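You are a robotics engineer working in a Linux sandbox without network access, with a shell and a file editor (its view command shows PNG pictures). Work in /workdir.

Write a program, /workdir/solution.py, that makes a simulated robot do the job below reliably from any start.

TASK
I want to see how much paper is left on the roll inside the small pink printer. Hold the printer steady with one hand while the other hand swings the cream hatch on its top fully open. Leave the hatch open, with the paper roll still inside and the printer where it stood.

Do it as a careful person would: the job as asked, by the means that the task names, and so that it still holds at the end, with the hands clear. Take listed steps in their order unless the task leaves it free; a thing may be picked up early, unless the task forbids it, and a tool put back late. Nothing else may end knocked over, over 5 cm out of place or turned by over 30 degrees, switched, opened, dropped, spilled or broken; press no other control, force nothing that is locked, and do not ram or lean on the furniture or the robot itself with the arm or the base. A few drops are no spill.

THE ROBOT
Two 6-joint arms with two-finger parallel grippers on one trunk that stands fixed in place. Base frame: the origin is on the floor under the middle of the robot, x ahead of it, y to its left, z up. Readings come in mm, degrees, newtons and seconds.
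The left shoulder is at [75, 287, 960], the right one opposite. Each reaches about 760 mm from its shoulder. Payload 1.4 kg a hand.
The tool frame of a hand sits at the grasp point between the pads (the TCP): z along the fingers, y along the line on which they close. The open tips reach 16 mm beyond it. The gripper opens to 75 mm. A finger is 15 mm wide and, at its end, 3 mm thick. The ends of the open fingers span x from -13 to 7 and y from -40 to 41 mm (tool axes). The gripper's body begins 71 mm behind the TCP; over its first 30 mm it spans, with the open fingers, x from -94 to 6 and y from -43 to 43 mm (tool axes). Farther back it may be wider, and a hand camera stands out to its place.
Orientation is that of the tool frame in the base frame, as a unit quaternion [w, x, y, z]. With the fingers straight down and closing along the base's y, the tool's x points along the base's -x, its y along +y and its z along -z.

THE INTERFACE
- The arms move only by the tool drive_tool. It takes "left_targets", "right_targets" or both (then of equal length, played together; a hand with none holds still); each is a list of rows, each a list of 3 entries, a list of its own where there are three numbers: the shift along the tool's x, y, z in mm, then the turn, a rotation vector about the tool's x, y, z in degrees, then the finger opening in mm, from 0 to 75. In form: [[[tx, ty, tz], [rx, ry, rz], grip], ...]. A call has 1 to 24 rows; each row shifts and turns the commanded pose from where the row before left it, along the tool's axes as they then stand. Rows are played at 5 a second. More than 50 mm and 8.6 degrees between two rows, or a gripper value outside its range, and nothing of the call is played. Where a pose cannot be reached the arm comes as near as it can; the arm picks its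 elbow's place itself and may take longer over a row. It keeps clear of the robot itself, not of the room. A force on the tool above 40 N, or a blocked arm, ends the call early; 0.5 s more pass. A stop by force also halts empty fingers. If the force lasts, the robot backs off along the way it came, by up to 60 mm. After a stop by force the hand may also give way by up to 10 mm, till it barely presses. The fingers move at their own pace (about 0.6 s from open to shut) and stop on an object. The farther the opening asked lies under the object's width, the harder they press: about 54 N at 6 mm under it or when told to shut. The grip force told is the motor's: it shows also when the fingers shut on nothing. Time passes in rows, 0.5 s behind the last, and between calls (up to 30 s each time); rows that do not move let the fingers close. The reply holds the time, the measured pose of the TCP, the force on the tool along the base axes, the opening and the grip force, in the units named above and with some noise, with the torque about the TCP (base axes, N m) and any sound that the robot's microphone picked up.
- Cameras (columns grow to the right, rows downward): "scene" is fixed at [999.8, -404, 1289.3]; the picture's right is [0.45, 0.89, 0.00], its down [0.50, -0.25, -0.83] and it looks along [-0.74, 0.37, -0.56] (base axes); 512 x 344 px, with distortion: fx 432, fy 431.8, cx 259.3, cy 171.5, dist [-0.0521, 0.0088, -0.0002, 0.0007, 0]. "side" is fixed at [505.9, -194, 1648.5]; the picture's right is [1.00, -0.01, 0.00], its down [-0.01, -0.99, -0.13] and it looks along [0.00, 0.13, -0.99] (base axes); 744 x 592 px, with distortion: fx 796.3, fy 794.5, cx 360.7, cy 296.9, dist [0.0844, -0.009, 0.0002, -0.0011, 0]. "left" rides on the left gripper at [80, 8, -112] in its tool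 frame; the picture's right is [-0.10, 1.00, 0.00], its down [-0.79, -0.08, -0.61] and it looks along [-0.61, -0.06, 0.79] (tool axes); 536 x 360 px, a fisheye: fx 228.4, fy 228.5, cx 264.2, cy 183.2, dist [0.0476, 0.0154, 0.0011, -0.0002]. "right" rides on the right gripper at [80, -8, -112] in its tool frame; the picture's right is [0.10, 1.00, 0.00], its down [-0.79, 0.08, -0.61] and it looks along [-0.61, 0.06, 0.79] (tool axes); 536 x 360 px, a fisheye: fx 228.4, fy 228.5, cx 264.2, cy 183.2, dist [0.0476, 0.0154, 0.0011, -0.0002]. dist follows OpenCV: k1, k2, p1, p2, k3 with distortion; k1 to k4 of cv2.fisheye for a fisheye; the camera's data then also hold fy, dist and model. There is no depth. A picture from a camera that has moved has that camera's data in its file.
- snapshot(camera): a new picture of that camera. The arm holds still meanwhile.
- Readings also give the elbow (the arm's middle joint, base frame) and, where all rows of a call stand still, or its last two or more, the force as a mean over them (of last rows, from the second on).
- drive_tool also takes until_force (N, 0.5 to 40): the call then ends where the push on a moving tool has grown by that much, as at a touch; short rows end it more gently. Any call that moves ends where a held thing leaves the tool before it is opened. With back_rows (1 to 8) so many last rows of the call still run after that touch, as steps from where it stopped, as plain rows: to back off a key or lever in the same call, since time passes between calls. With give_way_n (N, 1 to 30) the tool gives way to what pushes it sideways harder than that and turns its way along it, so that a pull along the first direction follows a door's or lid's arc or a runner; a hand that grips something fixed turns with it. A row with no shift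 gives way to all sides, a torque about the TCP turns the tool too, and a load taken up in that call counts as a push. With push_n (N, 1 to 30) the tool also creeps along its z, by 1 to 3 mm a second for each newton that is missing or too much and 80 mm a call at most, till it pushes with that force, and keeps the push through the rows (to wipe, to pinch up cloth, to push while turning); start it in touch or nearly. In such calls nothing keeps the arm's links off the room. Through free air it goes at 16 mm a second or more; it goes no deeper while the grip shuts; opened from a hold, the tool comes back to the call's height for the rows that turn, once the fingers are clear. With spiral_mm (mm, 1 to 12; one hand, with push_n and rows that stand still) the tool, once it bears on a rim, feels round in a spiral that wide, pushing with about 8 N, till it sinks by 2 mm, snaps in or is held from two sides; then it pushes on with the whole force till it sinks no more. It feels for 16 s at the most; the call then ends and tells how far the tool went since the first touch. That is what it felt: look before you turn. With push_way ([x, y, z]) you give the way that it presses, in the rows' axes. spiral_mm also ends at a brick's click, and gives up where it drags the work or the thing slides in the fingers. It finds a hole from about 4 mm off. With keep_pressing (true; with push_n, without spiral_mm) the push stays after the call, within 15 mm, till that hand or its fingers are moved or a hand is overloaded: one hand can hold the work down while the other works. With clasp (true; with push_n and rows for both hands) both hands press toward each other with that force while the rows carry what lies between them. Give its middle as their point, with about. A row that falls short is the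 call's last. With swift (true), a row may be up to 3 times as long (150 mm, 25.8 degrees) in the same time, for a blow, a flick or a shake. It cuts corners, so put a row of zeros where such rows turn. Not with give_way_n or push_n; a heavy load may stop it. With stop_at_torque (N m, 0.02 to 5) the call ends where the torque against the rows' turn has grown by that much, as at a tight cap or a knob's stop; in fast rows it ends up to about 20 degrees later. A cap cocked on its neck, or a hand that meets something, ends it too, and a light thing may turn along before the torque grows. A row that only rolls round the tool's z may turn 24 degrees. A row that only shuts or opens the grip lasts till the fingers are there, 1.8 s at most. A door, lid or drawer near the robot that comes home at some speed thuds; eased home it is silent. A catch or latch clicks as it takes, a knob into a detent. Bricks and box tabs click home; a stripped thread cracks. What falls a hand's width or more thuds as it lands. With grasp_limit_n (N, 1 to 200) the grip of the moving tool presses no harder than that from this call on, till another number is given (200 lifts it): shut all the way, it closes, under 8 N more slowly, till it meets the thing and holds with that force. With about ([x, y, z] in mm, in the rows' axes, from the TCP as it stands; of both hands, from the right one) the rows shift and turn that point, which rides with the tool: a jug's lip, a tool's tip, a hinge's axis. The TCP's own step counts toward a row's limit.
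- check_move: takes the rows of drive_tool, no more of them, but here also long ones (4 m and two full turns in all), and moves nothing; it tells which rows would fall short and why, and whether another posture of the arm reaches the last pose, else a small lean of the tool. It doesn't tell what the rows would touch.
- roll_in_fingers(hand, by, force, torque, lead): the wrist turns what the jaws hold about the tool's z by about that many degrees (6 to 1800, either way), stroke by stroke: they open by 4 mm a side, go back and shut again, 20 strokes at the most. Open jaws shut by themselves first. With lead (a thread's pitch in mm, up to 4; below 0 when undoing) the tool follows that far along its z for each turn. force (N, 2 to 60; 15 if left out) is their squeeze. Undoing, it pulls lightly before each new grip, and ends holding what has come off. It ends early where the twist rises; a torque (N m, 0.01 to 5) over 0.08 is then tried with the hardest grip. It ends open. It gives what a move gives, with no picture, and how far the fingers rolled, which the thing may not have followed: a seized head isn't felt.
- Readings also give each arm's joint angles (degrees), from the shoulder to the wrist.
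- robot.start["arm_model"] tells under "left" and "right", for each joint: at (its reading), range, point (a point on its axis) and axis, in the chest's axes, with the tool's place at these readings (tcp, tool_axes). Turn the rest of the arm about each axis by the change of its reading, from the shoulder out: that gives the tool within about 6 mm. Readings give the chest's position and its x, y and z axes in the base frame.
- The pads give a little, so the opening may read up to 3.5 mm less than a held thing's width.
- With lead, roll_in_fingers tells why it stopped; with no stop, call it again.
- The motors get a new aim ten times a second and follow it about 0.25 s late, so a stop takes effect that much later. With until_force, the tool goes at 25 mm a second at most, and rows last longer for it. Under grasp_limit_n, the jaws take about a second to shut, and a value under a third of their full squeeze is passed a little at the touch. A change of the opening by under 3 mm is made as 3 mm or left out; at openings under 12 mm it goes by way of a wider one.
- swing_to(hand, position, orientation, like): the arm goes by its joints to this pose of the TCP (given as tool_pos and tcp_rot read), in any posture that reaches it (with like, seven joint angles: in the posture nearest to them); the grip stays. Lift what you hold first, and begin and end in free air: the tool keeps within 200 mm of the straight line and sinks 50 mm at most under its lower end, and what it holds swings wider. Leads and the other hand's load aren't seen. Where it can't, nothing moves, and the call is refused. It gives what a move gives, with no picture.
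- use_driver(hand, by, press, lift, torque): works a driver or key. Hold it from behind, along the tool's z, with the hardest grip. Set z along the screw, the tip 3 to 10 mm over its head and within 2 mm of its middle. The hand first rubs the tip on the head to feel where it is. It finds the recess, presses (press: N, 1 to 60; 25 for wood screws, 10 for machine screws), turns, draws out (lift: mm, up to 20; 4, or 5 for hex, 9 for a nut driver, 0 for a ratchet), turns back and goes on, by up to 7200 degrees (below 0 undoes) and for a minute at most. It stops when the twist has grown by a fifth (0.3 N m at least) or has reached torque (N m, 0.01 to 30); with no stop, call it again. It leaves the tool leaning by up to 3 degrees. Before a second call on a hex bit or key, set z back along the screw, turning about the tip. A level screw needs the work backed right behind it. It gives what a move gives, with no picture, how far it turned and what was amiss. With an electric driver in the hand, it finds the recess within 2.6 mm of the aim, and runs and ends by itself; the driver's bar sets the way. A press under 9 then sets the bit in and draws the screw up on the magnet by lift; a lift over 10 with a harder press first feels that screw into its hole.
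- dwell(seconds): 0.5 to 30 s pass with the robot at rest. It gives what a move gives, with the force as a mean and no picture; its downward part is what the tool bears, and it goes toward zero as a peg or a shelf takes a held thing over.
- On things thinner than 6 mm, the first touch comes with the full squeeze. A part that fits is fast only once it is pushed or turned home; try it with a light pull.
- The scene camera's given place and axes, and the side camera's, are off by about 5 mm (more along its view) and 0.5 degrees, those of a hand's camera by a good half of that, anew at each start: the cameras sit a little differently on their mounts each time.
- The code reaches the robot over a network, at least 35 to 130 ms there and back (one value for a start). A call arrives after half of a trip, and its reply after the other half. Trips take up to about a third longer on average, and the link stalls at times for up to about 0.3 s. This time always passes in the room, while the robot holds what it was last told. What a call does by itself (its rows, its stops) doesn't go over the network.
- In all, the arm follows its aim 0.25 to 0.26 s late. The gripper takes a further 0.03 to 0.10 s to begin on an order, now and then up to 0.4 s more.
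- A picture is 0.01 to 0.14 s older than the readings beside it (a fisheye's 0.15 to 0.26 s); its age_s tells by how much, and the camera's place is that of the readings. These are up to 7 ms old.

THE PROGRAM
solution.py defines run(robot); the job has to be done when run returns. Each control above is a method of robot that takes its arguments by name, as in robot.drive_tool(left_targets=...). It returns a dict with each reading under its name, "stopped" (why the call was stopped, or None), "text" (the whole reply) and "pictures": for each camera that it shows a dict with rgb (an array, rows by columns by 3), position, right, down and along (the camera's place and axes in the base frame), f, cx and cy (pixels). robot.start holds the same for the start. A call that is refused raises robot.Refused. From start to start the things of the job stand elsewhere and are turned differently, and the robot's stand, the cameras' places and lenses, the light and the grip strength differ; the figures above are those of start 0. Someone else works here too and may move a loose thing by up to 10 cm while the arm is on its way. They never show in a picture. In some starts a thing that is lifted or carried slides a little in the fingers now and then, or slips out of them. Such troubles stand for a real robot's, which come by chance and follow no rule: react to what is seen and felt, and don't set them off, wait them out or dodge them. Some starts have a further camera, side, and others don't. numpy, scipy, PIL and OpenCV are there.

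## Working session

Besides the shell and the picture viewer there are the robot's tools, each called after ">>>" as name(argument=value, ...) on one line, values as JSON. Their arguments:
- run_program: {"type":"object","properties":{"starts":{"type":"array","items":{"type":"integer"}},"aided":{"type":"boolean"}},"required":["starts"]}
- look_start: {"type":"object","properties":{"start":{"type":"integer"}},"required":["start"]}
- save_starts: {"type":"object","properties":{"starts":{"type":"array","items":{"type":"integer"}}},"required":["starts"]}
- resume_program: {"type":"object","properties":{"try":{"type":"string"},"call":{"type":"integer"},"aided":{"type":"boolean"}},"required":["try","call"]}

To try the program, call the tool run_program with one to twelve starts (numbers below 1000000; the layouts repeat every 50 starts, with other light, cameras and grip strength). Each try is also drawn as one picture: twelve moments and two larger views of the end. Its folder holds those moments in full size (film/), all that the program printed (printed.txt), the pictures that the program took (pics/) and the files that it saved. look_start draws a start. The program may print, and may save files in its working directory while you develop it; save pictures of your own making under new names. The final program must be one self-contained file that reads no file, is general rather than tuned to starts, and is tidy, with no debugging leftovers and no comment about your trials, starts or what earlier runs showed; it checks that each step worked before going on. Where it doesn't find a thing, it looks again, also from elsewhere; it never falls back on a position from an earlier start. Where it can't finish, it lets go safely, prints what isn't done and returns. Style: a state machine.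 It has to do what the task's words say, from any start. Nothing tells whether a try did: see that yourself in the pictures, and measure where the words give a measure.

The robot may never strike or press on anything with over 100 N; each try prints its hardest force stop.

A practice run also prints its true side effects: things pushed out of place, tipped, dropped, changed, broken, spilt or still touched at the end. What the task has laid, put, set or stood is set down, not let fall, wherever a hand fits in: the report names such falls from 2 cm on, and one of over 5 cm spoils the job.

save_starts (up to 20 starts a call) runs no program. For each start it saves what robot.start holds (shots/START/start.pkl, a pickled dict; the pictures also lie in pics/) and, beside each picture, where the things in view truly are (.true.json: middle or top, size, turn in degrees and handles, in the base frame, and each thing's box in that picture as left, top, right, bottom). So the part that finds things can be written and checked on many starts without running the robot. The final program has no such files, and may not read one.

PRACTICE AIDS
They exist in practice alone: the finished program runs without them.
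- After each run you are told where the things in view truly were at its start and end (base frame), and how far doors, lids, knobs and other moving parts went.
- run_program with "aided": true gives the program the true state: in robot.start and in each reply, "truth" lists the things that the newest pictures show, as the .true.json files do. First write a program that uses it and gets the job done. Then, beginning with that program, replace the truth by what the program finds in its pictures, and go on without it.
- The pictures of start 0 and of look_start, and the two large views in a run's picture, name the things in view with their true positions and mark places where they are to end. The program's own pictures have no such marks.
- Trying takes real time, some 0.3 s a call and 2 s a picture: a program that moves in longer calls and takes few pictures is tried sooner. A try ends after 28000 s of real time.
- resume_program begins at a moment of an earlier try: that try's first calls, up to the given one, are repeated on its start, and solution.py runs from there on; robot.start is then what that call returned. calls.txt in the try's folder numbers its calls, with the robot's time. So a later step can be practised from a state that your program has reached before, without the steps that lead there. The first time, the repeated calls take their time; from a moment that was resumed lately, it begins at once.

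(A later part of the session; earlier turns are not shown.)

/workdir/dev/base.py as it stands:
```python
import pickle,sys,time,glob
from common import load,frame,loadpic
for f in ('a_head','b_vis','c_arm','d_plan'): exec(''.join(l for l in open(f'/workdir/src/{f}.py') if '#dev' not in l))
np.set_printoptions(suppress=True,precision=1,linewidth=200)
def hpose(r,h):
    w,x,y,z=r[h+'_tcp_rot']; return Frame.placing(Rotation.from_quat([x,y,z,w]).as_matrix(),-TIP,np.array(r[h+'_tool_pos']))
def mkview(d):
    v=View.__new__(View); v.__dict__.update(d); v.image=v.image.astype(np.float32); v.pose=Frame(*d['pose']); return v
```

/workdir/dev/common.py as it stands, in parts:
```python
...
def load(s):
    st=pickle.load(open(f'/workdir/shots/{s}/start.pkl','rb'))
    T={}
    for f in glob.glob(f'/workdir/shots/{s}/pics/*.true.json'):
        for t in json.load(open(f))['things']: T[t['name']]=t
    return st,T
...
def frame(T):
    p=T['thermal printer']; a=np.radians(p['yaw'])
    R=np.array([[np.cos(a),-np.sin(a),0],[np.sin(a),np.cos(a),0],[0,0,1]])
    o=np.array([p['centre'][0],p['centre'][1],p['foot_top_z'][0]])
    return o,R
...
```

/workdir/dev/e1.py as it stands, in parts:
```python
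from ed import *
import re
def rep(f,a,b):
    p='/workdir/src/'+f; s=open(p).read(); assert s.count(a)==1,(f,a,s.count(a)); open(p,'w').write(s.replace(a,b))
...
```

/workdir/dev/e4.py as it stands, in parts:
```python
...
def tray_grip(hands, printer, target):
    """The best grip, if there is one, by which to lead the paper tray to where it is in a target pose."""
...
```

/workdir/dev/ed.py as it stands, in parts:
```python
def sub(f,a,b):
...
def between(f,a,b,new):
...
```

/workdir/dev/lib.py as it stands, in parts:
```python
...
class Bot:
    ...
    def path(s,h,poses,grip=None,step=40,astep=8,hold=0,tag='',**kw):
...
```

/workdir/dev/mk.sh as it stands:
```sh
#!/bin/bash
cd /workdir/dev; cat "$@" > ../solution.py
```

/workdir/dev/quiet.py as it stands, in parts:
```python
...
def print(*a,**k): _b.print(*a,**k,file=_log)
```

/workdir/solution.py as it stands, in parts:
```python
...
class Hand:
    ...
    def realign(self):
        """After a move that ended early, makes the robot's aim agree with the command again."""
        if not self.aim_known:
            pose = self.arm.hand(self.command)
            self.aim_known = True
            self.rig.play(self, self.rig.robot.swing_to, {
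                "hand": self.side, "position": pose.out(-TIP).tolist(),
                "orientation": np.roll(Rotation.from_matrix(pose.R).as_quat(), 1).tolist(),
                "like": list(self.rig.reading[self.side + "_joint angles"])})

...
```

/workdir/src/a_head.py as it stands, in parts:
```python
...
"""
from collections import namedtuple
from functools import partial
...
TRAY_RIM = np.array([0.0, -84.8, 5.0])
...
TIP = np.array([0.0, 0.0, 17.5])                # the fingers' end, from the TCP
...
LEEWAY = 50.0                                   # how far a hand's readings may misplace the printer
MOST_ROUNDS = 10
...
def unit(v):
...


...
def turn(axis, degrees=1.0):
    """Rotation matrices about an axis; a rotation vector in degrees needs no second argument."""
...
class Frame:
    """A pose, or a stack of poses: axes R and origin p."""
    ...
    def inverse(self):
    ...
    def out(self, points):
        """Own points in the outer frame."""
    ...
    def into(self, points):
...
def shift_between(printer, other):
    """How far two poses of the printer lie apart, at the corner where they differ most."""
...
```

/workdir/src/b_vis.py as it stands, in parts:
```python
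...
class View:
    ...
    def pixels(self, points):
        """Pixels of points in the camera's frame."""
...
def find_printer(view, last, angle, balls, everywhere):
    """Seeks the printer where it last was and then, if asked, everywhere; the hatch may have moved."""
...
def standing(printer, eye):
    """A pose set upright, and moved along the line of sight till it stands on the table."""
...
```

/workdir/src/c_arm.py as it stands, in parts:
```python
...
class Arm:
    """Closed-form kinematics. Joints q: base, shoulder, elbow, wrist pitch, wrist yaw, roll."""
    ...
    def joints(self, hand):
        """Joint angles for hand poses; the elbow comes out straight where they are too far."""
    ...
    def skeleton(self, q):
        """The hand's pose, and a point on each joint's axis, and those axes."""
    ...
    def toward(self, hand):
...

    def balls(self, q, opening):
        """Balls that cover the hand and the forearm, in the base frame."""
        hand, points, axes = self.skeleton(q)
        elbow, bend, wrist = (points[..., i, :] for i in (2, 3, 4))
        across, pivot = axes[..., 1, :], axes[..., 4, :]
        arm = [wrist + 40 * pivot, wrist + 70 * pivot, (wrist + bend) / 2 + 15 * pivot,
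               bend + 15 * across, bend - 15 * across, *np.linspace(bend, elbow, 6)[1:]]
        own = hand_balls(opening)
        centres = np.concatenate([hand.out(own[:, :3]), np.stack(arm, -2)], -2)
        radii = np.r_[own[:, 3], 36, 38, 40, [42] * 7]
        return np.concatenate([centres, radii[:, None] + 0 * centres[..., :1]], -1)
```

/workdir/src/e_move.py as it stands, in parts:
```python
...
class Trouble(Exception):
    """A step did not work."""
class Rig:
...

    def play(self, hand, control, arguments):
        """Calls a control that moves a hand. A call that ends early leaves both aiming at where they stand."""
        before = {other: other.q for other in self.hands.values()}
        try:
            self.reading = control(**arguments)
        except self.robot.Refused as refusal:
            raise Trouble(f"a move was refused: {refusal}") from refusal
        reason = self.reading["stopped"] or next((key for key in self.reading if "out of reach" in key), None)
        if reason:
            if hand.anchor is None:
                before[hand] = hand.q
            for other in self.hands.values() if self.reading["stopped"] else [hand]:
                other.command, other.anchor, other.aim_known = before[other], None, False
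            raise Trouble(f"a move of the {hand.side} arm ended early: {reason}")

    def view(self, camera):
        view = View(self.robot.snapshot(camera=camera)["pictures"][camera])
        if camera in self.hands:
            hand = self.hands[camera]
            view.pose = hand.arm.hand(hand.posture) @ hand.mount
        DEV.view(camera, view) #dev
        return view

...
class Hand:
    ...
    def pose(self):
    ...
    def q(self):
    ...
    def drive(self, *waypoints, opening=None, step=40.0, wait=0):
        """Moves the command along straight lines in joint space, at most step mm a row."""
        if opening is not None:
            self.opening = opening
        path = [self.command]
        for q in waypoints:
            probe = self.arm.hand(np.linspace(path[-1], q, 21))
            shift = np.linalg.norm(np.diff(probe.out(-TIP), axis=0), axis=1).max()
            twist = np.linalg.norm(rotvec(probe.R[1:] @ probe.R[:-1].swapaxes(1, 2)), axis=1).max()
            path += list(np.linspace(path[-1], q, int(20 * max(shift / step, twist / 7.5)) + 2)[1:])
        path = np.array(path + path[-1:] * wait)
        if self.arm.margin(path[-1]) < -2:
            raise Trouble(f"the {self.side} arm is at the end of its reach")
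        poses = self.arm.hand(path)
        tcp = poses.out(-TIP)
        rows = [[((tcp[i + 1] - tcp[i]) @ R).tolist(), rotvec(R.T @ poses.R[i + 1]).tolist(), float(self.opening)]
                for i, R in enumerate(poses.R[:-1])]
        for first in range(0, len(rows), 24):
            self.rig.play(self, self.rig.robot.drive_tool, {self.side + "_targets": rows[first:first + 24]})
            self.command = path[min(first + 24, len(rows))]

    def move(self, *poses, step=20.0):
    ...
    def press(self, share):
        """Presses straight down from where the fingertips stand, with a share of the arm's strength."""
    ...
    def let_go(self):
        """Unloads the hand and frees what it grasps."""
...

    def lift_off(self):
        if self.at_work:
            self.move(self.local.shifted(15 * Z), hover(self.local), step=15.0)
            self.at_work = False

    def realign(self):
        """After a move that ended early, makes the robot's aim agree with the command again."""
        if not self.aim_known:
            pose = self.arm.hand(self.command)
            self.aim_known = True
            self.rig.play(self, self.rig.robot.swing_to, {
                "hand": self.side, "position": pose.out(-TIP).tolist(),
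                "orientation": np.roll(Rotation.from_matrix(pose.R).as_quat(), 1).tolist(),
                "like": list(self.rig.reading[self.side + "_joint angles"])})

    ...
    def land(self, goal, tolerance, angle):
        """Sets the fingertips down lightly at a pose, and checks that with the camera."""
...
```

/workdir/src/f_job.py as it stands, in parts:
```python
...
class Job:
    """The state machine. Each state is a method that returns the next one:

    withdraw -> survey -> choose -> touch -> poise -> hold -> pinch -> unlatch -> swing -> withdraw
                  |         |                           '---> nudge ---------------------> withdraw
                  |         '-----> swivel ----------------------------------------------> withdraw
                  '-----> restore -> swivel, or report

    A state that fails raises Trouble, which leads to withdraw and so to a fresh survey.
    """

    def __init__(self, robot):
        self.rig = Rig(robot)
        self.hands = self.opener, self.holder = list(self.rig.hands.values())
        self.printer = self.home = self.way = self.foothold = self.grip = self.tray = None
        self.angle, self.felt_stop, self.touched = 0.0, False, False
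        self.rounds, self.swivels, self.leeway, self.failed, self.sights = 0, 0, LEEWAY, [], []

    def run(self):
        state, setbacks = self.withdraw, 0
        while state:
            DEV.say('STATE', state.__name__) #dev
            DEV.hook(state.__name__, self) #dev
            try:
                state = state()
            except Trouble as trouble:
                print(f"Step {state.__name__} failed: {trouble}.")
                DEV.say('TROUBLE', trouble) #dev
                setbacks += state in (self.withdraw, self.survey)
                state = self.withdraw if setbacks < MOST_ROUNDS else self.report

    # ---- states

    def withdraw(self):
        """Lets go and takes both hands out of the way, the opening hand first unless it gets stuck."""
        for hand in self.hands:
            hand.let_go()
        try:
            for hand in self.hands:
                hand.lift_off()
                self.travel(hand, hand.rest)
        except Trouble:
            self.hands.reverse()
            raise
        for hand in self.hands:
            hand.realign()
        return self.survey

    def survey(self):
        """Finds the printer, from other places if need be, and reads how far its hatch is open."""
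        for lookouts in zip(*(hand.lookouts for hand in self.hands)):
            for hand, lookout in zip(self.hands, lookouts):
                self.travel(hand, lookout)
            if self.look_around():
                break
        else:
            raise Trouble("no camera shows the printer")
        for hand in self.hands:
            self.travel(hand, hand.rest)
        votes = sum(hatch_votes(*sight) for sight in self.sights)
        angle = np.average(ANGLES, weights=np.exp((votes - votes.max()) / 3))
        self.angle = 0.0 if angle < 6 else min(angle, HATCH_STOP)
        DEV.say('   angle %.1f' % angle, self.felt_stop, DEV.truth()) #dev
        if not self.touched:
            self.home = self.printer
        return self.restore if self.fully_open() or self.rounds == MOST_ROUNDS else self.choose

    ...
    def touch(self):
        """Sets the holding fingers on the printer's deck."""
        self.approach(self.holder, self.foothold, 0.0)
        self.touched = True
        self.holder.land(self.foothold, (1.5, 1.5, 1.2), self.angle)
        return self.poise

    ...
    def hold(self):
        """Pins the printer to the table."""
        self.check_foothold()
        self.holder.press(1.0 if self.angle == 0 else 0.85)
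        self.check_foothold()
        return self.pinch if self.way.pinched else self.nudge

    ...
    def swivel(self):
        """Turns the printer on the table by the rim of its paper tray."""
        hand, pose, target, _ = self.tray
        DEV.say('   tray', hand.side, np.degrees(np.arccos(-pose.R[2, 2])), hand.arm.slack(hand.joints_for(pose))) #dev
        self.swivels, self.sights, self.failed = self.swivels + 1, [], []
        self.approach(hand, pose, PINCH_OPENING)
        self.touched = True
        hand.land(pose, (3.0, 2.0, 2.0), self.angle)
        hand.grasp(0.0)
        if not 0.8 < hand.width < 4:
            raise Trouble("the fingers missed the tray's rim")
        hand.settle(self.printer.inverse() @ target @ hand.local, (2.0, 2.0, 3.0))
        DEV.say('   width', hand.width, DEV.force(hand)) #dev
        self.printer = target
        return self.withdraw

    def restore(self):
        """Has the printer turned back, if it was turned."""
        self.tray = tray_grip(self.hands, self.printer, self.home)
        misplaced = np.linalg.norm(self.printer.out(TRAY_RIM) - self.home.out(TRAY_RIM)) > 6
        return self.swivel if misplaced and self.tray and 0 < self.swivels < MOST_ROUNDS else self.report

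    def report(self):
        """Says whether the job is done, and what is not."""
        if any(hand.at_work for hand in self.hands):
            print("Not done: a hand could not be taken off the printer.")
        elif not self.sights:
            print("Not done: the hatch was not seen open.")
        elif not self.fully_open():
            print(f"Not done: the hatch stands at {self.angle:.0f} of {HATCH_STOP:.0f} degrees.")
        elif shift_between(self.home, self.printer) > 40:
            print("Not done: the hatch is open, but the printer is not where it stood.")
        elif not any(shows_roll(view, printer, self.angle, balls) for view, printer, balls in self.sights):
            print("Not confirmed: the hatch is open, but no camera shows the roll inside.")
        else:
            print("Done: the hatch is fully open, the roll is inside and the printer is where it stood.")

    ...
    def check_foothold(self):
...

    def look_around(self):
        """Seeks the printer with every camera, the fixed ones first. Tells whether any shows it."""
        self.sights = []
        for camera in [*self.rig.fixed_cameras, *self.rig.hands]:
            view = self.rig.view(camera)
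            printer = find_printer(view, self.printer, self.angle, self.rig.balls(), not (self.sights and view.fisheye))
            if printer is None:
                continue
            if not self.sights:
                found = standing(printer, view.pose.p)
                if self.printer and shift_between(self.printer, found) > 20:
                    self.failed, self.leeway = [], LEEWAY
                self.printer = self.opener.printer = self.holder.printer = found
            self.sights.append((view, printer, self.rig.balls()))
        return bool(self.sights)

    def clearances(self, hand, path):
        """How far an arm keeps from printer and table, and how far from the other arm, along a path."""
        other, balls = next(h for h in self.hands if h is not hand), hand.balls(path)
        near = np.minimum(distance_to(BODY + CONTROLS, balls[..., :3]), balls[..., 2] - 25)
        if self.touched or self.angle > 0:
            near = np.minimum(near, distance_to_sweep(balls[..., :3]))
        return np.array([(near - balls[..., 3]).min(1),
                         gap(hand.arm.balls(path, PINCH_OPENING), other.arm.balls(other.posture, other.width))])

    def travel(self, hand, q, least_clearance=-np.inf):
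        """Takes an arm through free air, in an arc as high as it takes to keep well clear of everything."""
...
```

View /workdir/runs/033_start320/film.png

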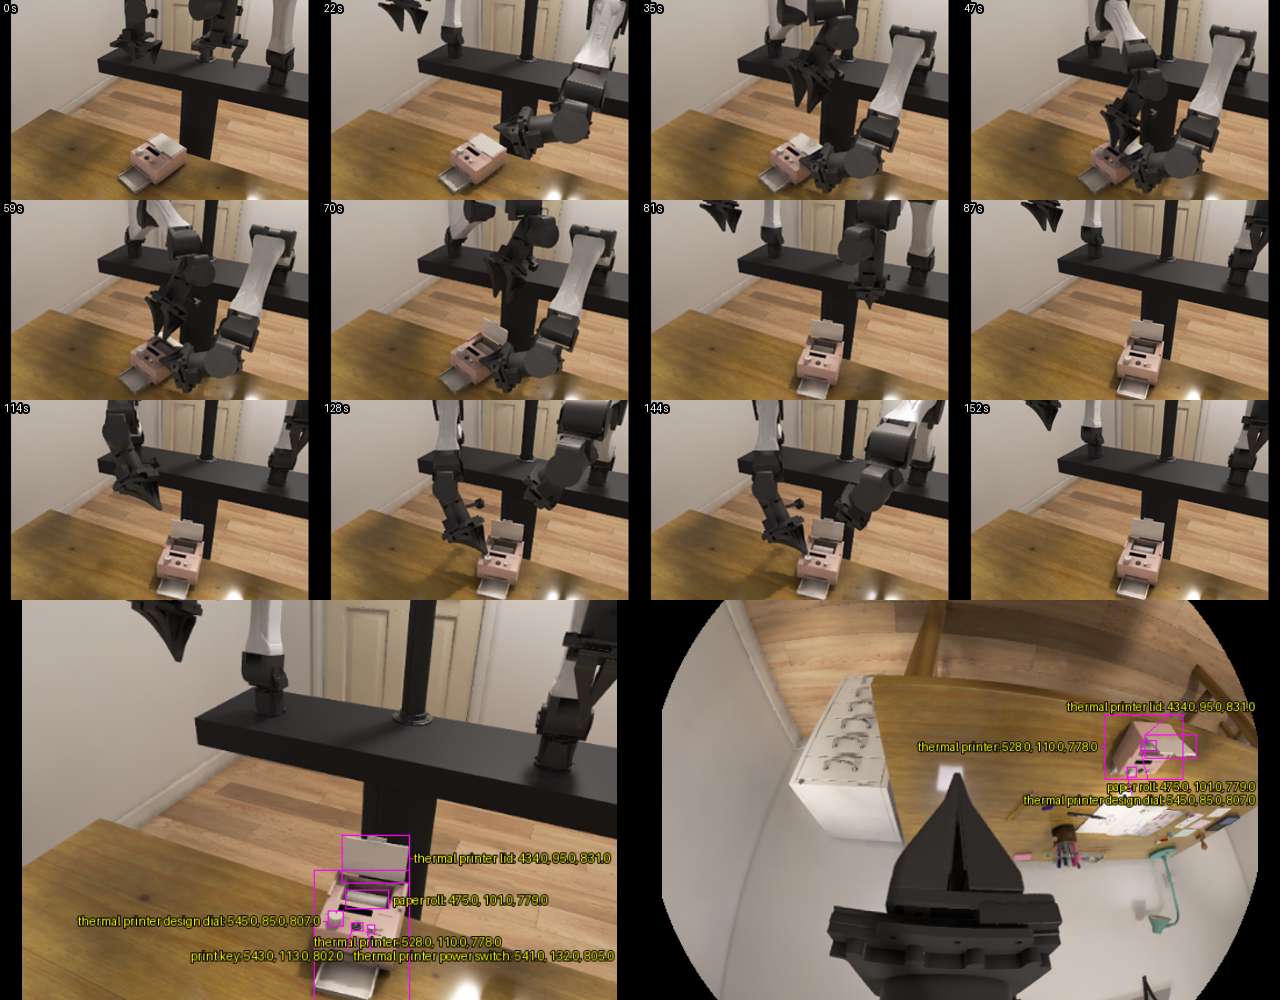

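```bash
cd /workdir; ls runs/033_start320 runs/033_start320/film | tr '\n' ' '; echo; ls runs/033_start320/pics | grep png | tr '\n' ' '; echo; awk '{printf "%s:%s%s ", $1,$2,substr($4,1,2)}' runs/033_start320/calls.txt; echo; cat src/x3.py; cat src/mk.sh; cat dev/lg.sh
```

```text
runs/033_start320: calls.txt film film.png pics printed.txt solution.py  runs/033_start320/film: 00_0s.png 01_22s.png 02_35s.png 03_47s.png 04_59s.png 05_70s.png 06_81s.png 07_87s.png 08_114s.png 09_128s.png 10_144s.png 11_152s.png 
000_left.png 000_right.png 000_scene.png 000_side.png 003_scene.png 004_side.png 005_left.png 006_right.png 009_left.png 011_left.png 013_left.png 015_left.png 017_left.png 021_left.png 023_right.png 024_left.png 027_left.png 029_right.png 031_right.png 033_right.png 037_right.png 044_right.png 058_left.png 083_scene.png 084_side.png 086_left.png 087_right.png 090_right.png 092_right.png 094_right.png 096_right.png 099_right.png 103_right.png 105_left.png 106_right.png 109_right.png 111_left.png 113_left.png 115_left.png 131_scene.png 132_side.png 133_left.png 134_right.png 
1:2.0dr 2:4.1dr 3:4.2sn 4:5.7sn 5:5.9sn 6:6.2sn 7:21.6dr 8:21.6sn 9:23.0dr 10:23.1sn 11:24.1dr 12:24.2sn 13:25.2dr 14:25.3sn 15:26.3dr 16:26.4sn 17:27.2dr 18:28.0dr 19:28.1sn 20:31.9dr 21:31.9sn 22:32.0sn 23:35.5dr 24:35.5sn 25:36.9dr 26:36.9sn 27:38.1dr 28:38.1sn 29:39.2dr 30:39.2sn 31:40.3dr 32:41.0dr 33:41.1sn 34:42.0dr 35:42.7dr 36:43.5dr 37:44.3dr 38:45.1dr 39:45.9dr 40:45.9sn 41:47.4dr 42:48.7dr 43:49.7dr 44:50.7dr 45:51.7dr 46:52.7dr 47:53.7dr 48:54.6dr 49:55.6dr 50:56.6dr 51:57.6dr 52:57.7sn 53:59.4dr 54:61.1dr 55:62.5dr 56:63.2dr 57:64.0dr 58:65.4dr 59:66.1dr 60:66.9dr 61:67.7dr 62:68.5dr 63:70.4dr 64:74.1dr 65:75.7dr 66:81.1dr 67:83.5dr 68:85.0dr 69:85.8sw 70:86.6sw 71:86.6sn 72:94.9sn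 73:95.1sn 74:95.3sn 75:114.2dr 76:114.2sn 77:115.6dr 78:115.7sn 79:116.8dr 80:116.8sn 81:118.0dr 82:118.1sn 83:119.3dr 84:120.0dr 85:120.1sn 86:121.0dr 87:121.8dr 88:121.9sn 89:124.1dr 90:124.2sn 91:124.5sn 92:127.6dr 93:127.7sn 94:129.0dr 95:129.0sn 96:130.3dr 97:130.4sn 98:131.3dr 99:131.4sn 100:132.6dr 101:133.3dr 102:134.1dr 103:134.9dr 104:135.6dr 105:137.0dr 106:139.0dr 107:139.7dr 108:141.7dr 109:143.6dr 110:145.8dr 111:147.7dr 112:151.0dr 113:151.1sn 114:151.3sn 115:151.5sn 116:151.7sn 

#!/bin/bash
# mk.sh [hookfile]  -> dev build ;  mk.sh final -> clean build
cd /workdir/src
if [ "$1" = final ]; then cat a_head.py b_vis.py c_arm.py d_plan.py e_move.py f_job.py | grep -v '#dev' > ../solution.py
else cat a_head.py b_vis.py c_arm.py d_plan.py e_move.py f_job.py z_dev.py "$@" > ../solution.py; fi
python3 -m py_compile ../solution.py && wc -l ../solution.py
#!/bin/bash
for r in "$@"; do echo "== $r"; grep -v -e routes -e "\['stops so far: [0-9]*'\]" ${NOS:+-e settle} ${NOL:+-e look} /workdir/runs/$r/log.txt | grep -v -e '^ *~' -e '^ *\^' | sed 's/  */ /g; s/\.0,/,/g; s/\[ /[/g; s/ \]/]/g' | cut -c1-200; done
```

```bash
cd /workdir/src; ./mk.sh x3.py
```

```text
1425 ../solution.py
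```

>>> run_program(starts=[320], aided=true)

```text
start 320: the program ran to its end; ended at 153 s after 126 calls; force stops 0; side effects: printer was pushed out of place; picture: runs/034_start320/film.png
truly, at the start (base frame, mm): thermal printer middle [546.0, 36.0, 778.0], turned 70.0 degrees; thermal printer lid middle [493.0, 56.0, 805.0], turned to -0.0 degrees (shut 0.0, open 105.0); thermal printer design dial middle [549.0, 6.0, 807.0], turned to -0.0 degrees (shut -45.0, open 45.0); print key middle [560.0, 31.0, 802.0], slid to -0.0 (shut 0.0, open 2.0); thermal printer power switch middle [569.0, 48.0, 805.0], slid to 0.0 (shut 0.0, open 10.0)
truly, at the end (base frame, mm): thermal printer middle [537.0, 95.0, 778.0], turned 93.0 degrees; thermal printer lid middle [442.0, 89.0, 831.0], turned to 105.0 degrees (shut 0.0, open 105.0); paper roll middle [484.0, 91.0, 779.0], turned 93.0 degrees; thermal printer power switch middle [553.0, 115.0, 805.0], slid to 0.0 (shut 0.0, open 10.0); print key middle [552.0, 95.0, 802.0], slid to -0.0 (shut 0.0, open 2.0); thermal printer design dial middle [552.0, 67.0, 807.0], turned to 0.0 degrees (shut -45.0, open 45.0)
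truly, parts that move: thermal printer lid turns from 0 (shut) to 105 (open) degrees: -0 at the start, -0 to 105 on the way, 105 at the end; thermal printer design dial turns from -45 (shut) to 45 (open) degrees: -0 at the start, -0 to -0 on the way, 0 at the end; print key slides from 0 (shut) to 2 (open) mm: -0 at the start, -0 to -0 on the way, -0 at the end; thermal printer power switch slides from 0 (shut) to 10 (open) mm: 0 at the start, 0 to 0 on the way, 0 at the end; october page turns from 0 (shut) to 178 (open) degrees: -0 at the start, -0 to -0 on the way, -0 at the end; tracker page turns from 0 (shut) to 124 (open) degrees: -0.3 at the start, -0.3 to -0.3 on the way, -0.3 at the end; tracker page fold turns from 0 (shut) to 60 (open) degrees: 0 at the start, 0 to 0 on the way, 0 at the end; blank page turns from 0 (shut) to 178 (open) degrees: -0 at the start, -0 to -0 on the way, -0 at the end
Step swing failed: a move of the right arm ended early: right hand out of reach, approached as far as the arm can.
Step withdraw failed: a move of the left arm ended early: left hand out of reach, approached as far as the arm can.
Step withdraw failed: a move of the right arm ended early: right hand out of reach, approached as far as the arm can.
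Step withdraw failed: a move of the right arm ended early: right hand out of reach, approached as far as the arm can.
Step withdraw failed: a move of the left arm ended early: left hand out of reach, approached as far as the arm can.
Not done: the hatch is open, but the printer is not where it stood.
```

```bash
cd /workdir; cp good_031.py solution.py; grep -v -e look -e settle -e routes runs/034_start320/log.txt | sed 's/  */ /g' | cut -c1-330 | head -50; cd dev; cat > t320.py <<'E'
from base import *
L=pickle.load(open('../runs/%s/log.pkl'%sys.argv[1],'rb'))
np.set_printoptions(precision=0)
for n,r in L['reads']:
    if n in eval(sys.argv[2]):
        print(n,*[str(np.array(x).round().astype(int)).replace('  ',' ') for h in('left','right') for x in (hpose(r,h).p,np.array(r[h+'_joint angles'])[[0,1,3,4,5,6]],r[h+'_force'])])
E
python t320.py 034_start320 "[18,20,23,*range(52,76)]"
```

```text
STATE withdraw
STATE survey
 sight [512 344] 0 0.0 0.85 [516.8 46.1 803.5] [ 0.3 -0.6 70.4]
 sight [744 592] 0 0.0 0.91 [517.5 45.3 797.4] [ 0.1 0.1 70. ]
 sight [536 360] 0 0.0 0.91 [539. 54.3 797.7] [ 0.1 -3.3 72.2]
 sight [536 360] 0 0.0 0.87 [514.6 49.5 789.1] [ 0.6 0.4 71.5]
 angle 0.0 False lid -0.0 d [0 0 0] 0 0
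STATE choose
 plan right -90 (43, 43) 105.0 [ 28. 7. -150. 69. -81.] cap 20 H 30 clear 8 room 24 slack 77 margin 23 apart 9 lens 89
STATE touch
STATE poise
STATE hold
STATE pinch
STATE unlatch
 #44 pull 13.0 ang 4.5 r 59.1 x 3.1 F [ 1. 2. 12.] w 27.2 | H [ -1. 1. -28.] lid 0.2 d [0 0 1] 0 0
 #46 pull 14.5 ang 4.6 r 59.3 x 3.1 F [ 0. 3. 13.] w 27.2 | H [ -1. 1. -28.] lid 0.2 d [0 0 1] 0 0
 #48 pull 16.0 ang 4.7 r 59.1 x 3.1 F [ 0. 3. 15.] w 27.2 | H [ -1. 1. -28.] lid 0.2 d [0 0 1] 0 0
 #50 pull 17.5 ang 5.1 r 59.6 x 2.9 F [ 0. 4. 16.] w 27.2 | H [ -1. 1. -28.] lid 0.2 d [0 0 1] 0 0
 #53 pull 19.0 ang 5.4 r 59.7 x 3.2 F [ 0. 4. 18.] w 27.2 | H [ -0. 1. -28.] lid 0.2 d [0 0 1] 0 0
 #56 pull 20.5 ang 39.2 r 65.8 x 1.8 F [ 5. -2. 9.] w 27.2 | H [ -1. 1. -28.] lid 37.9 d [0 1 1] 0 1
STATE swing
 #60 pull -4.0 ang 63.5 r 60.4 x 1.6 F [-0. 4. 2.] w 27.2 | H [ -1. 1. -28.] lid 60.2 d [0 0 0] 0 0
 !! #61 ['right hand out of reach, approached as far as the arm can: row 5 (row 5: the arm would meet the other arm; short by 5.0 mm and 0.0 degrees)']
TROUBLE a move of the right arm ended early: right hand out of reach, approached as far as the arm can
STATE withdraw
 !! #64 ['left hand out of reach, approached as far as the arm can: row 2 (row 2: the arm would meet the other arm; short by 23.0 mm and 4.0 degrees)']
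TROUBLE a move of the left arm ended early: left hand out of reach, approached as far as the arm can
STATE withdraw
 !! #65 ['right hand out of reach, approached as far as the arm can: row 1 (row 1: the arm would meet the other arm; short by 16.0 mm and 3.0 degrees)']
TROUBLE a move of the right arm ended early: right hand out of reach, approached as far as the arm can
STATE withdraw
 !! #68 ['right hand out of reach, approached as far as the arm can: row 3 (row 3: the arm would meet the other arm; short by 12.0 mm and 0.0 degrees)']
TROUBLE a move of the right arm ended early: right hand out of reach, approached as far as the arm can
STATE withdraw
 !! #71 ['left hand out of reach, approached as far as the arm can: row 1 (row 1: the arm would meet the other arm; short by 7.0 mm and 0.0 degrees)']
TROUBLE a move of the left arm ended early: left hand out of reach, approached as far as the arm can
STATE withdraw
 !! #74 ['the right forearm leant on something, up to 6 N']
 !! #75 ['the right forearm leant on something, up to 4 N']
STATE survey
 sight [512 344] 1 105.0 0.68 [506.7 93.8 802.4] [-0.7 -0.4 93. ]
 sight [744 592] 0 63.54701209949744 0.80 [507. 93.2 797.7] [ 0.2 -0. 93.2]
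 sight [536 360] 0 63.54701209949744 0.78 [526.3 103.2 800.5] [ 0.4 -1.6 94.4]
 sight [536 360] 0 63.54701209949744 0.77 [499.8 94.2 790.7] [ 0.7 1.8 94. ]
 angle 82.5 False lid 81.8 d [-9 59 0] 23 0
STATE choose
 plan right [-34. -15.5 63.1 136.1] 105.0 [ 38. 0. -152. 48. -104.] cap 15 H 30 clear 9 room 32 slack 143 margin 49 apart 87 lens 157
STATE touch
STATE poise
STATE hold
18 [553 57 806] [ 8 62 79 -2 28 35] [ 6 0 -1] [ 320 -318 1027] [ -4 -10 99 72 89 -3] [ 2 -1 2]
20 [552 57 806] [ 8 62 79 -2 28 35] [2 0 3] [504 46 926] [ 46 61 27 72 128 59] [-5 -7 -2]
23 [550 60 793] [ 8 63 79 -1 30 35] [ 4 -1 27] [503 47 926] [ 47 61 27 72 128 59] [-4 -4 0]
52 [549 61 792] [ 8 63 79 -1 30 35] [ 2 -1 28] [530 46 813] [ 45 65 45 48 128 56] [ 1 -4 -18]
55 [549 61 792] [ 8 63 79 -1 30 35] [ 3 -2 27] [520 49 848] [ 46 62 43 53 130 55] [-6 -3 -7]
58 [549 61 792] [ 8 63 79 -1 30 35] [ 4 -1 26] [517 47 846] [ 46 62 44 53 130 55] [6 9 1]
59 [549 61 792] [ 8 63 79 -1 30 35] [ 4 -2 26] [497 56 860] [ 48 59 46 56 129 59] [ 8 5 -1]
61 [549 61 792] [ 8 63 79 -1 30 35] [ 3 -2 27] [477 64 865] [ 50 56 49 57 130 62] [ 1 -2 0]
62 [549 61 792] [ 8 63 79 -1 30 35] [ 3 -2 27] [477 64 865] [ 50 56 49 57 130 62] [ 2 -2 0]
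63 [549 61 792] [ 8 63 79 -1 30 35] [ 4 -2 26] [463 72 861] [ 51 56 49 58 127 62] [0 0 0]
64 [550 60 795] [ 8 62 79 -1 30 35] [ 2 0 23] [463 72 861] [ 51 56 49 58 127 62] [ 0 -1 0]
65 [550 60 795] [ 8 62 79 -1 30 35] [ 1 0 24] [463 72 861] [ 51 56 49 58 127 62] [ 0 -1 0]
66 [550 60 795] [ 8 62 79 -1 30 35] [ 2 0 24] [463 72 861] [ 51 56 49 58 127 62] [-1 -2 0]
67 [550 60 795] [ 8 62 79 -1 30 35] [ 2 0 23] [463 72 861] [ 51 56 49 58 127 62] [-1 -1 0]
68 [550 60 795] [ 8 62 79 -1 30 35] [ 2 -1 23] [455 72 881] [ 52 56 44 65 127 63] [-1 -3 -2]
69 [550 60 795] [ 8 62 79 -1 30 35] [ 2 0 22] [455 72 881] [ 52 56 44 65 127 63] [-1 -4 -2]
70 [550 60 795] [ 8 62 79 -1 30 35] [ 2 -1 24] [455 72 881] [ 52 56 44 65 127 63] [-1 -4 -1]
71 [550 60 795] [ 8 62 79 -1 30 35] [ 2 0 24] [455 72 881] [ 52 56 44 65 127 63] [-2 -3 -2]
72 [550 60 795] [ 8 62 79 -1 30 35] [ 0 -1 23] [455 72 881] [ 52 56 44 65 127 63] [-1 -4 -2]
73 [550 60 795] [ 8 62 79 -1 30 35] [ 2 -1 24] [455 72 881] [ 52 56 44 65 127 63] [-2 -3 -1]
74 [550 60 795] [ 8 62 79 -1 30 35] [ 2 -1 24] [425 67 937] [ 54 57 30 83 127 68] [ 0 -9 -4]
75 [550 60 795] [ 8 62 79 -1 30 35] [ 2 -1 22] [ 323 -319 1028] [ -4 -10 99 72 88 -4] [ 4 -1 5]
```

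```bash
cd /workdir/dev; ls ../shots | tr '\n' ' '; echo; cat > t320b.py <<'E'
from base import *
st,_=load(20)
def info(run,ns):
    L=pickle.load(open('../runs/%s/log.pkl'%run,'rb'))
    for n,r in L['reads']:
        if n not in ns: continue
        s=dict(st); s['chest axes']=r['chest axes']; s['chest position']=r['chest position']
        A={h:Arm(s,h) for h in('left','right')}; q={h:A[h].joints(hpose(r,h)) for h in A}
        B={h:A[h].balls(q[h],r[h+'_opening']) for h in A}; P={h:A[h].skeleton(q[h])[1] for h in A}
        D=cdist(B['left'][:,:3],B['right'][:,:3])-B['left'][:,3:]-B['right'][:,3]; i,j=np.unravel_index(D.argmin(),D.shape)
        U=np.linspace(P['left'][1],P['left'][2],11); E=cdist(U,B['right'][:,:3])-B['right'][:,3]; k,l=np.unravel_index(E.argmin(),E.shape)
        print(n,'gap %.0f'%D.min(),i-41,j-41,'upper axis %.0f'%E.min(),k,l-41,'L elbow',P['left'][2],'bend',P['left'][3],'R bend',P['right'][3],'wrist',P['right'][4],[ (k[:5],v) for k,v in r.items() if 'out of' in k])
np.set_printoptions(precision=0)
info('034_start320',[52,59,61,63,64,68,74])
L=pickle.load(open('../runs/026_start37/log.pkl','rb')); ns=[n for n,r in L['reads'] if any('out of' in k or 'leant' in k for k in r)]
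info('026_start37',ns[:3])
E
python t320b.py; cd ..; grep -c -e leant runs/*/log.txt | grep -v ':0' | tr '\n' ' '; echo; grep -h -o -e "the [a-z]* [a-z ]* leant on[a-z ]*, up to [0-9]* N" runs/0[23]*/log.txt | sort | uniq -c; grep -l "meet the other" runs/*/log.txt | tr '\n' ' '
```

```text
0 1 10 11 12 13 14 15 16 17 18 19 2 20 21 22 23 24 25 26 27 28 29 3 30 31 32 33 34 35 36 37 38 39 4 40 41 42 43 44 45 46 5 6 7 8 9 
52 gap 14 -39 -40 upper axis 181 10 3 L elbow [ 312.  266. 1081.] bend [509. 240. 926.] R bend [ 422.   59. 1045.] wrist [442.  78. 977.] []
59 gap 47 -17 -40 upper axis 156 10 1 L elbow [ 312.  266. 1081.] bend [509. 240. 926.] R bend [ 392.   70. 1093.] wrist [ 409.   88. 1024.] []
61 gap 40 7 1 upper axis 133 10 1 L elbow [ 312.  266. 1081.] bend [509. 240. 926.] R bend [ 374.   78. 1100.] wrist [ 389.   96. 1030.] [('right', 'row 5 (row 5: the arm would meet the other arm; short by 5.0 mm and 0.0 degrees)')]
63 gap 34 7 1 upper axis 126 10 1 L elbow [ 312.  266. 1081.] bend [509. 240. 926.] R bend [ 369.   83. 1101.] wrist [ 383.  100. 1030.] []
64 gap 33 7 1 upper axis 126 10 1 L elbow [ 311.  266. 1082.] bend [509. 239. 928.] R bend [ 369.   83. 1101.] wrist [ 383.  100. 1030.] [('left ', 'row 2 (row 2: the arm would meet the other arm; short by 23.0 mm and 4.0 degrees)')]
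68 gap 36 7 1 upper axis 118 10 1 L elbow [ 311.  266. 1082.] bend [509. 239. 928.] R bend [ 365.   86. 1122.] wrist [ 377.  101. 1051.] [('right', 'row 3 (row 3: the arm would meet the other arm; short by 12.0 mm and 0.0 degrees)')]
74 gap 53 8 1 upper axis 105 10 1 L elbow [ 311.  266. 1083.] bend [509. 239. 928.] R bend [ 344.   89. 1181.] wrist [ 352.  100. 1108.] []
73 gap 43 -1 -40 upper axis 132 10 1 L elbow [ 271.  288. 1141.] bend [445. 278. 958.] R bend [ 314.   85. 1114.] wrist [ 331.  110. 1046.] [('right', 'row 4 (row 4: the arm would meet the other arm; short by 6.0 mm and 0.0 degrees)')]
75 gap 43 -1 -40 upper axis 132 10 1 L elbow [ 271.  288. 1141.] bend [445. 278. 958.] R bend [ 314.   84. 1114.] wrist [ 331.  109. 1046.] [('right', 'row 1 (row 1: the arm would meet the other arm; short by 8.0 mm and 0.0 degrees)')]
77 gap 43 -1 -40 upper axis 132 10 1 L elbow [ 272.  288. 1141.] bend [445. 278. 958.] R bend [ 314.   84. 1114.] wrist [ 331.  110. 1047.] [('right', 'row 1 (row 1: the arm would meet the other arm; short by 8.0 mm and 0.0 degrees)')]
runs/017_start2/log.txt:4 runs/034_start320/log.txt:2 
      1 the right forearm leant on something, up to 4 N
      1 the right forearm leant on something, up to 6 N
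runs/026_start37/log.txt runs/034_start320/log.txt 
```

```bash
cd /workdir; grep -h -o "out of reach.*" runs/*/log.txt | grep row | sed 's/[0-9.]\+/N/g' | sort | uniq -c | cut -c1-220; grep -h leant runs/017_start2/log.txt | cut -c1-160; cd dev; cat > t320c.py <<'E'
from base import *
st,_=load(20); ims=[]
for run,n in (('034_start320',60),('030_start251',None)):
    L=pickle.load(open('../runs/%s/log.pkl'%run,'rb'))
    V=[v for v in L['views'] if v['cam']=='scene']
    v=[x for x in V if x['n']==n][0] if n else V[4]
    r=[r for k,r in L['reads'] if k<v['n']][-1]; view=mkview(v['view'])
    s=dict(st); s['chest axes']=r['chest axes']; s['chest position']=r['chest position']
    im=cv2.resize((255*(view.image/255)**.7).astype(np.uint8),None,fx=1.4,fy=1.4)
    for h in('left','right'):
        A=Arm(s,h); q=A.joints(hpose(r,h)); B=A.balls(q,0)[41:]
        for b in B:
            c=view.pose.into(b[:3]); cv2.circle(im,tuple((1.4*view.pixels(c)).astype(int).tolist()),int(1.4*view.focal[0]*b[3]/c[2]),(0,255,0),1)
    ims.append(im)
print(A.links)
cv2.imwrite('/tmp/arm.png',np.hstack(ims)[...,::-1])
E
python t320c.py
```

```text
     13 out of reach, approached as far as the arm can: row N (row N: the arm would meet the other arm; short by N mm and N degrees)']
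   !! #32 ['the left forearm leant on something, up to 13 N', 'stopped in row 11 (left hand): the force on the tool passed its limit at 102 N (the readings are 
   !! #76 ['the left forearm leant on something, up to 17 N', 'stopped in row 7 (left hand): the force on the tool passed its limit at 40 N (the readings are fr
   !! #77 ['the left forearm leant on something, up to 7 N', 'stopped in row 7 (right hand): the arm was blocked; the commanded pose is now the measured one']
   !! #145 ['the left forearm leant on something, up to 14 N', 'stopped in row 10 (right hand): the arm was blocked; the commanded pose is now the measured one'
[ 20.  264.  252.2  74. ]
```

View /tmp/arm.png

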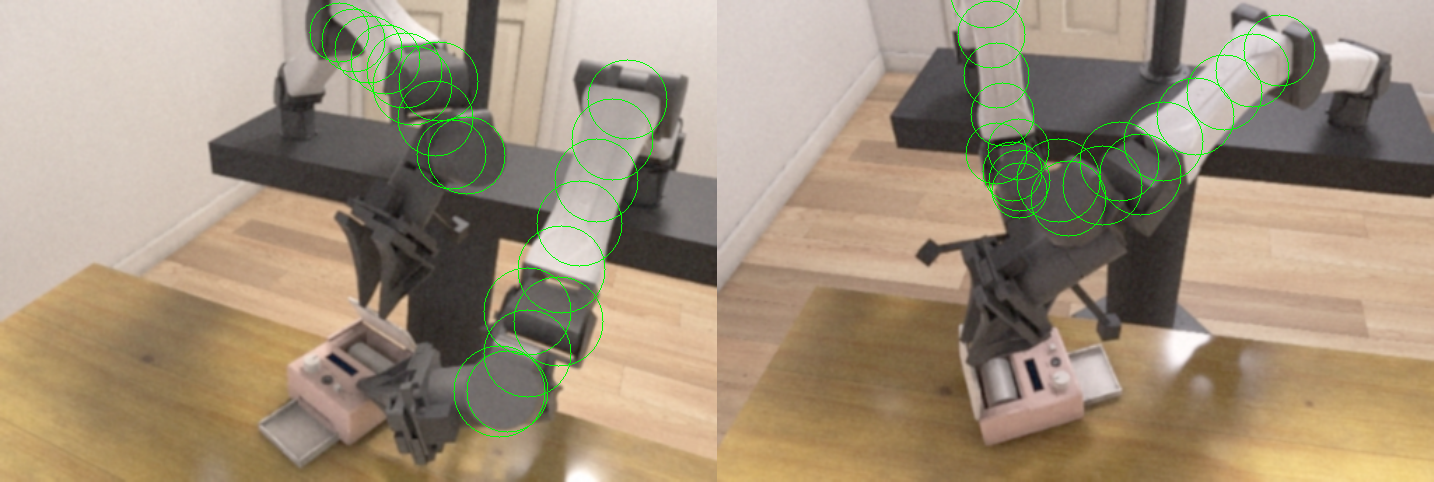

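```bash
cd /workdir/dev; cat ed.py; grep -n "#dev" ../src/e_move.py ../src/f_job.py | cut -c1-170; sed -n '/def play/,/def view/p' ../src/e_move.py | grep -c dev; cat tcov2.py
```

```text
def sub(f,a,b):
    f='/workdir/src/'+f; s=open(f).read(); assert s.count(a)==1,(f,a,s.count(a)); open(f,'w').write(s.replace(a,b))
def between(f,a,b,new):
    f='/workdir/src/'+f; s=open(f).read(); i=s.index(a); j=s.index(b,i+1) if b else len(s); open(f,'w').write(s[:i]+new+s[j:])
../src/e_move.py:35:        DEV.view(camera, view) #dev
../src/e_move.py:169:        DEV.look(self, printer, quality) #dev
../src/e_move.py:185:            DEV.say('   settle', self.local.p - goal.p, rotvec(self.local.R @ goal.R.T), self.command - self.q) #dev
../src/f_job.py:24:            DEV.say('STATE', state.__name__) #dev
../src/f_job.py:25:            DEV.hook(state.__name__, self) #dev
../src/f_job.py:30:                DEV.say('TROUBLE', trouble) #dev
../src/f_job.py:65:        DEV.say('   angle %.1f' % angle, self.felt_stop, DEV.truth()) #dev
../src/f_job.py:74:        if OPT.get('force') and not self.swivels: self.failed = [0, 0, 0] #dev
../src/f_job.py:75:        DEV.plan(plan) #dev
../src/f_job.py:125:            DEV.pull(self, pull) #dev
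../src/f_job.py:152:            DEV.pull(self, -push) #dev
../src/f_job.py:165:            DEV.say('   nudge', angle, DEV.force(hand)) #dev
../src/f_job.py:175:        DEV.say('   tray', hand.side, np.degrees(np.arccos(-pose.R[2, 2])), hand.arm.slack(hand.joints_for(pose))) #dev
../src/f_job.py:184:        DEV.say('   width', hand.width, DEV.force(hand)) #dev
../src/f_job.py:260:            DEV.best[cost] = '%s %s' % (heights, clear.min(1).round()) #dev
../src/f_job.py:262:        DEV.say('   routes', DEV.best[_]) #dev
../src/f_job.py:281:    robot = DEV.wrap(robot) #dev
../src/f_job.py:282:    return DEV.run(Job(robot)) #dev
0
import sys
from types import SimpleNamespace as NS
from common import load,frame
from multiprocessing import Pool
for f in ('a_head','c_arm','d_plan','z_dev'): exec(open(f'/workdir/src/{f}.py').read())
DEV.f=open('/dev/null','w')
st,T=load(35); H=[NS(arm=Arm(st,s)) for s in('left','right')]
def one(v):
    pr=Frame(turn(Z,v[2]),[v[0],v[1],750])
    if make_plan(H,pr,0): return 0
    g=helpful_turn(H,pr,pr,0)
    return 99 if g is None else round(rotvec(g.target.R@pr.R.T)[2])
g=np.random.default_rng(1); V=np.c_[g.uniform(570,630,70),g.uniform(-210,210,70),g.uniform(-180,180,70)].round()
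with Pool() as p: S=np.array(p.map(one,V,1))
print((S==0).sum(),np.c_[V,S][S!=0].astype(int).tolist())
```

```bash
cd /workdir/dev; cat > e6.py <<'E'
from ed import *
sub('a_head.py','from collections import namedtuple','import re\nfrom collections import namedtuple')
sub('c_arm.py','''        arm = [wrist + 40 * pivot, wrist + 70 * pivot, (wrist + bend) / 2 + 15 * pivot,
               bend + 15 * across, bend - 15 * across, *np.linspace(bend, elbow, 6)[1:]]
''','''        hump = elbow + 45 * np.cross(unit(bend - elbow), across)
        arm = [wrist + 40 * pivot, wrist + 70 * pivot, (wrist + bend) / 2 + 15 * pivot, bend + 15 * across,
               bend - 15 * across, *np.linspace(bend, hump, 6)[1:], elbow + 20 * across, elbow - 20 * across]
''')
sub('c_arm.py','36, 38, 40, [42] * 7]','36, 38, 40, 42, 42, 46, 52, 58, 58, 55, 45, 45]')
between('e_move.py','    def play(','    def view(','''    def play(self, hand, path, control, arguments):
        """Calls a control that leads a hand's aim through a path of postures, and notes how far that got."""
        before = {other: other.q for other in self.hands.values()}
        try:
            self.reading = control(**arguments)
        except self.robot.Refused as refusal:
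            raise Trouble(f"a move was refused: {refusal}") from refusal
        if self.reading["stopped"]:             # both hands now aim at where they stand
            if hand.anchor is None:
                before[hand] = hand.q
            for other in self.hands.values():
                other.command, other.anchor, other.aim_known = before[other], None, False
            raise Trouble(self.reading["stopped"])
        short = re.search(r"out of reach\\D*(\\d+)(?:.*short by ([\\d.]+) mm)?.*", self.reading["text"])
        if short:
            last, wanted = path[:int(short[1]) + 1][-2:]
            stride = np.linalg.norm(hand.arm.hand(wanted).out(-TIP) - hand.arm.hand(last).out(-TIP))
            share = np.interp(float(short[2] or stride), [0, stride], [1, 0])
            hand.command, hand.aim_known = last + share * (wanted - last), False
            raise Trouble(f"the {hand.side} hand's aim is {short[0]}")
        hand.command = path[-1]

''')
sub('e_move.py','''            self.rig.play(self, self.rig.robot.drive_tool, {self.side + "_targets": rows[first:first + 24]})
            self.command = path[min(first + 24, len(rows))]
''','''            self.rig.play(self, path[first:first + 25], self.rig.robot.drive_tool,
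                          {self.side + "_targets": rows[first:first + 24]})
''')
sub('e_move.py','self.rig.play(self, self.rig.robot.swing_to, {','self.rig.play(self, [self.command] * 2, self.rig.robot.swing_to, {')
sub('e_move.py','    def lift_off(self):','''    def lean_out(self):
        """Tilts an unloaded, empty hand about its fingertips so that its wrist leaves the other arm."""
        if self.anchor is None and not self.grasping:
            pose, _, axes = self.arm.skeleton(self.command)
            axis = np.cross(np.sign(self.arm.base[1]) * axes[1], pose.R[:, 2])
            self.drive(self.arm.toward(Frame(turn(axis, 12.0) @ pose.R, pose.p)), step=10.0)

    def lift_off(self):''')
sub('f_job.py','''                state = self.withdraw if setbacks < MOST_ROUNDS else self.report
''','''                remedy = self.untangle if state == self.withdraw else self.withdraw
                state = remedy if setbacks < MOST_ROUNDS else self.report
''')
sub('f_job.py','''    A state that fails raises Trouble, which leads to withdraw and so to a fresh survey.
''','''    A state that fails raises Trouble, which leads to withdraw and so to a fresh survey.
    Where withdraw itself fails, untangle comes before it is tried again.
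''')
between('f_job.py','    def withdraw(','    def survey(','''    def withdraw(self):
        """Lets go and takes both hands out of the way, the opening hand first."""
        for hand in self.hands:
            hand.let_go()
        for hand in self.hands:
            hand.lift_off()
            self.travel(hand, hand.rest)
        for hand in self.hands:
            hand.realign()
        return self.survey

    def untangle(self):
        """Makes room between the arms, and lets the other hand leave first."""
        self.hands.reverse()
        for hand in self.hands:
            hand.lean_out()
        return self.withdraw

''')
sub('f_job.py','''        if not self.touched:
            self.home = self.printer
''','')
sub('f_job.py','''        self.touched = True
        self.holder.land(''','''        self.holder.land(''')
sub('f_job.py','''        self.check_foothold()
        self.holder.press(''','''        self.check_foothold()
        self.touched = True
        self.holder.press(''')
sub('f_job.py','''        self.touched = True
        hand.land(pose, (3.0, 2.0, 2.0), self.angle)
''','''        hand.land(pose, (3.0, 2.0, 2.0), self.angle)
        self.touched = True
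''')
between('f_job.py','    def restore(','    def report(','''    def restore(self):
        """Has the printer brought back, if it was turned or has been pushed aside."""
        self.tray = tray_grip(self.hands, self.printer, self.home)
        misplaced = np.linalg.norm(self.printer.out(TRAY_RIM) - self.home.out(TRAY_RIM)) > (6 if self.swivels else 30)
        return self.swivel if misplaced and self.tray and self.swivels < MOST_ROUNDS else self.report

''')
between('f_job.py','    def look_around(','    def clearances(','''    def look_around(self):
        """Seeks the printer with every camera, the fixed ones first. Tells whether any shows it.

        The cameras disagree a little, so its first place is reckoned from two pictures of the same one.
        """
        self.sights, places = [], {}
        for camera in [*self.rig.fixed_cameras, *self.rig.hands]:
            view = self.rig.view(camera)
            printer = find_printer(view, self.printer, self.angle, self.rig.balls(), not (self.sights and view.fisheye))
            if printer is None:
                continue
            places[camera] = standing(printer, view.pose.p)
            if not self.sights:
                if self.printer and shift_between(self.printer, places[camera]) > 20:
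                    self.failed, self.leeway = [], LEEWAY
                self.printer = self.opener.printer = self.holder.printer = places[camera]
            self.sights.append((view, printer, self.rig.balls()))
        if not self.touched:
            self.first_places = places
        self.home = next((self.printer @ place.inverse() @ self.first_places[camera]
                          for camera, place in places.items() if camera in self.first_places), self.home)
        return bool(self.sights)

''')
sub('f_job.py','self.angle, self.felt_stop, self.touched = 0.0, False, False','self.angle, self.felt_stop, self.touched, self.first_places = 0.0, False, False, {}')
E
PYTHONPATH=. python e6.py && python t320b.py | cut -c1-40
cat > tcov3.py <<'E'
import sys
from types import SimpleNamespace as NS
from common import load,frame
from multiprocessing import Pool
def env(d):
    g={}
    for f in ('a_head','c_arm','d_plan'): exec(''.join(l for l in open(f'/workdir/{d}/{f}.py') if '#dev' not in l),g)
    return g
E=[env('src_bak4'),env('src')]
import numpy as np
def one(s):
    st,T=load(s); o,R=frame(T); out=[]
    for g in E:
        H=[NS(arm=g['Arm'](st,h),side=h) for h in('left','right')]
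        p=g['make_plan'](H,g['Frame'](R,o),0)
        out.append(p and (p.opener.side[0],*p.way.pose.args,round(p.way.end),round(p.score)))
    return s,out
with Pool() as p:
    for s,(a,b) in p.imap(one,range(47)):
        if not a or not b or a[:-1]!=b[:-1] or abs(a[-1]-b[-1])>2 or s in(20,37): print(s,a,b,flush=True)
E
OMP_NUM_THREADS=1 timeout 560 python tcov3.py
```

```text
52 gap 14 -39 -40 upper axis 181 10 3 L 
59 gap 29 7 1 upper axis 156 10 1 L elbo
61 gap 14 7 1 upper axis 133 10 1 L elbo
63 gap 8 7 1 upper axis 126 10 1 L elbow
64 gap 7 7 1 upper axis 126 10 1 L elbow
68 gap 8 7 1 upper axis 118 10 1 L elbow
74 gap 16 8 1 upper axis 105 10 1 L elbo
73 gap 24 7 1 upper axis 132 10 1 L elbo
75 gap 24 7 1 upper axis 132 10 1 L elbo
77 gap 24 7 1 upper axis 132 10 1 L elbo
15 ('r', 90, (50, 76), 90, 127) ('l', 90, (56, 64), 105, 130)
20 ('l', -90, (29, 29), 105, 161) ('l', -90, (29, 29), 105, 161)
35 None None
37 ('r', -90, (50, 50), 105, 168) ('r', -90, (50, 50), 105, 167)
```

```bash
cd /workdir/src; python - <<'E'
s=open('../src_bak4/c_arm.py').read()
i=s.index('    def balls(self, q, opening)')
import textwrap
open('x7.py','w').write('\n'+textwrap.dedent(s[i:]).rstrip()+'\nArm.balls=balls\n')
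E
./mk.sh x7.py
```

```text
1463 ../solution.py
```

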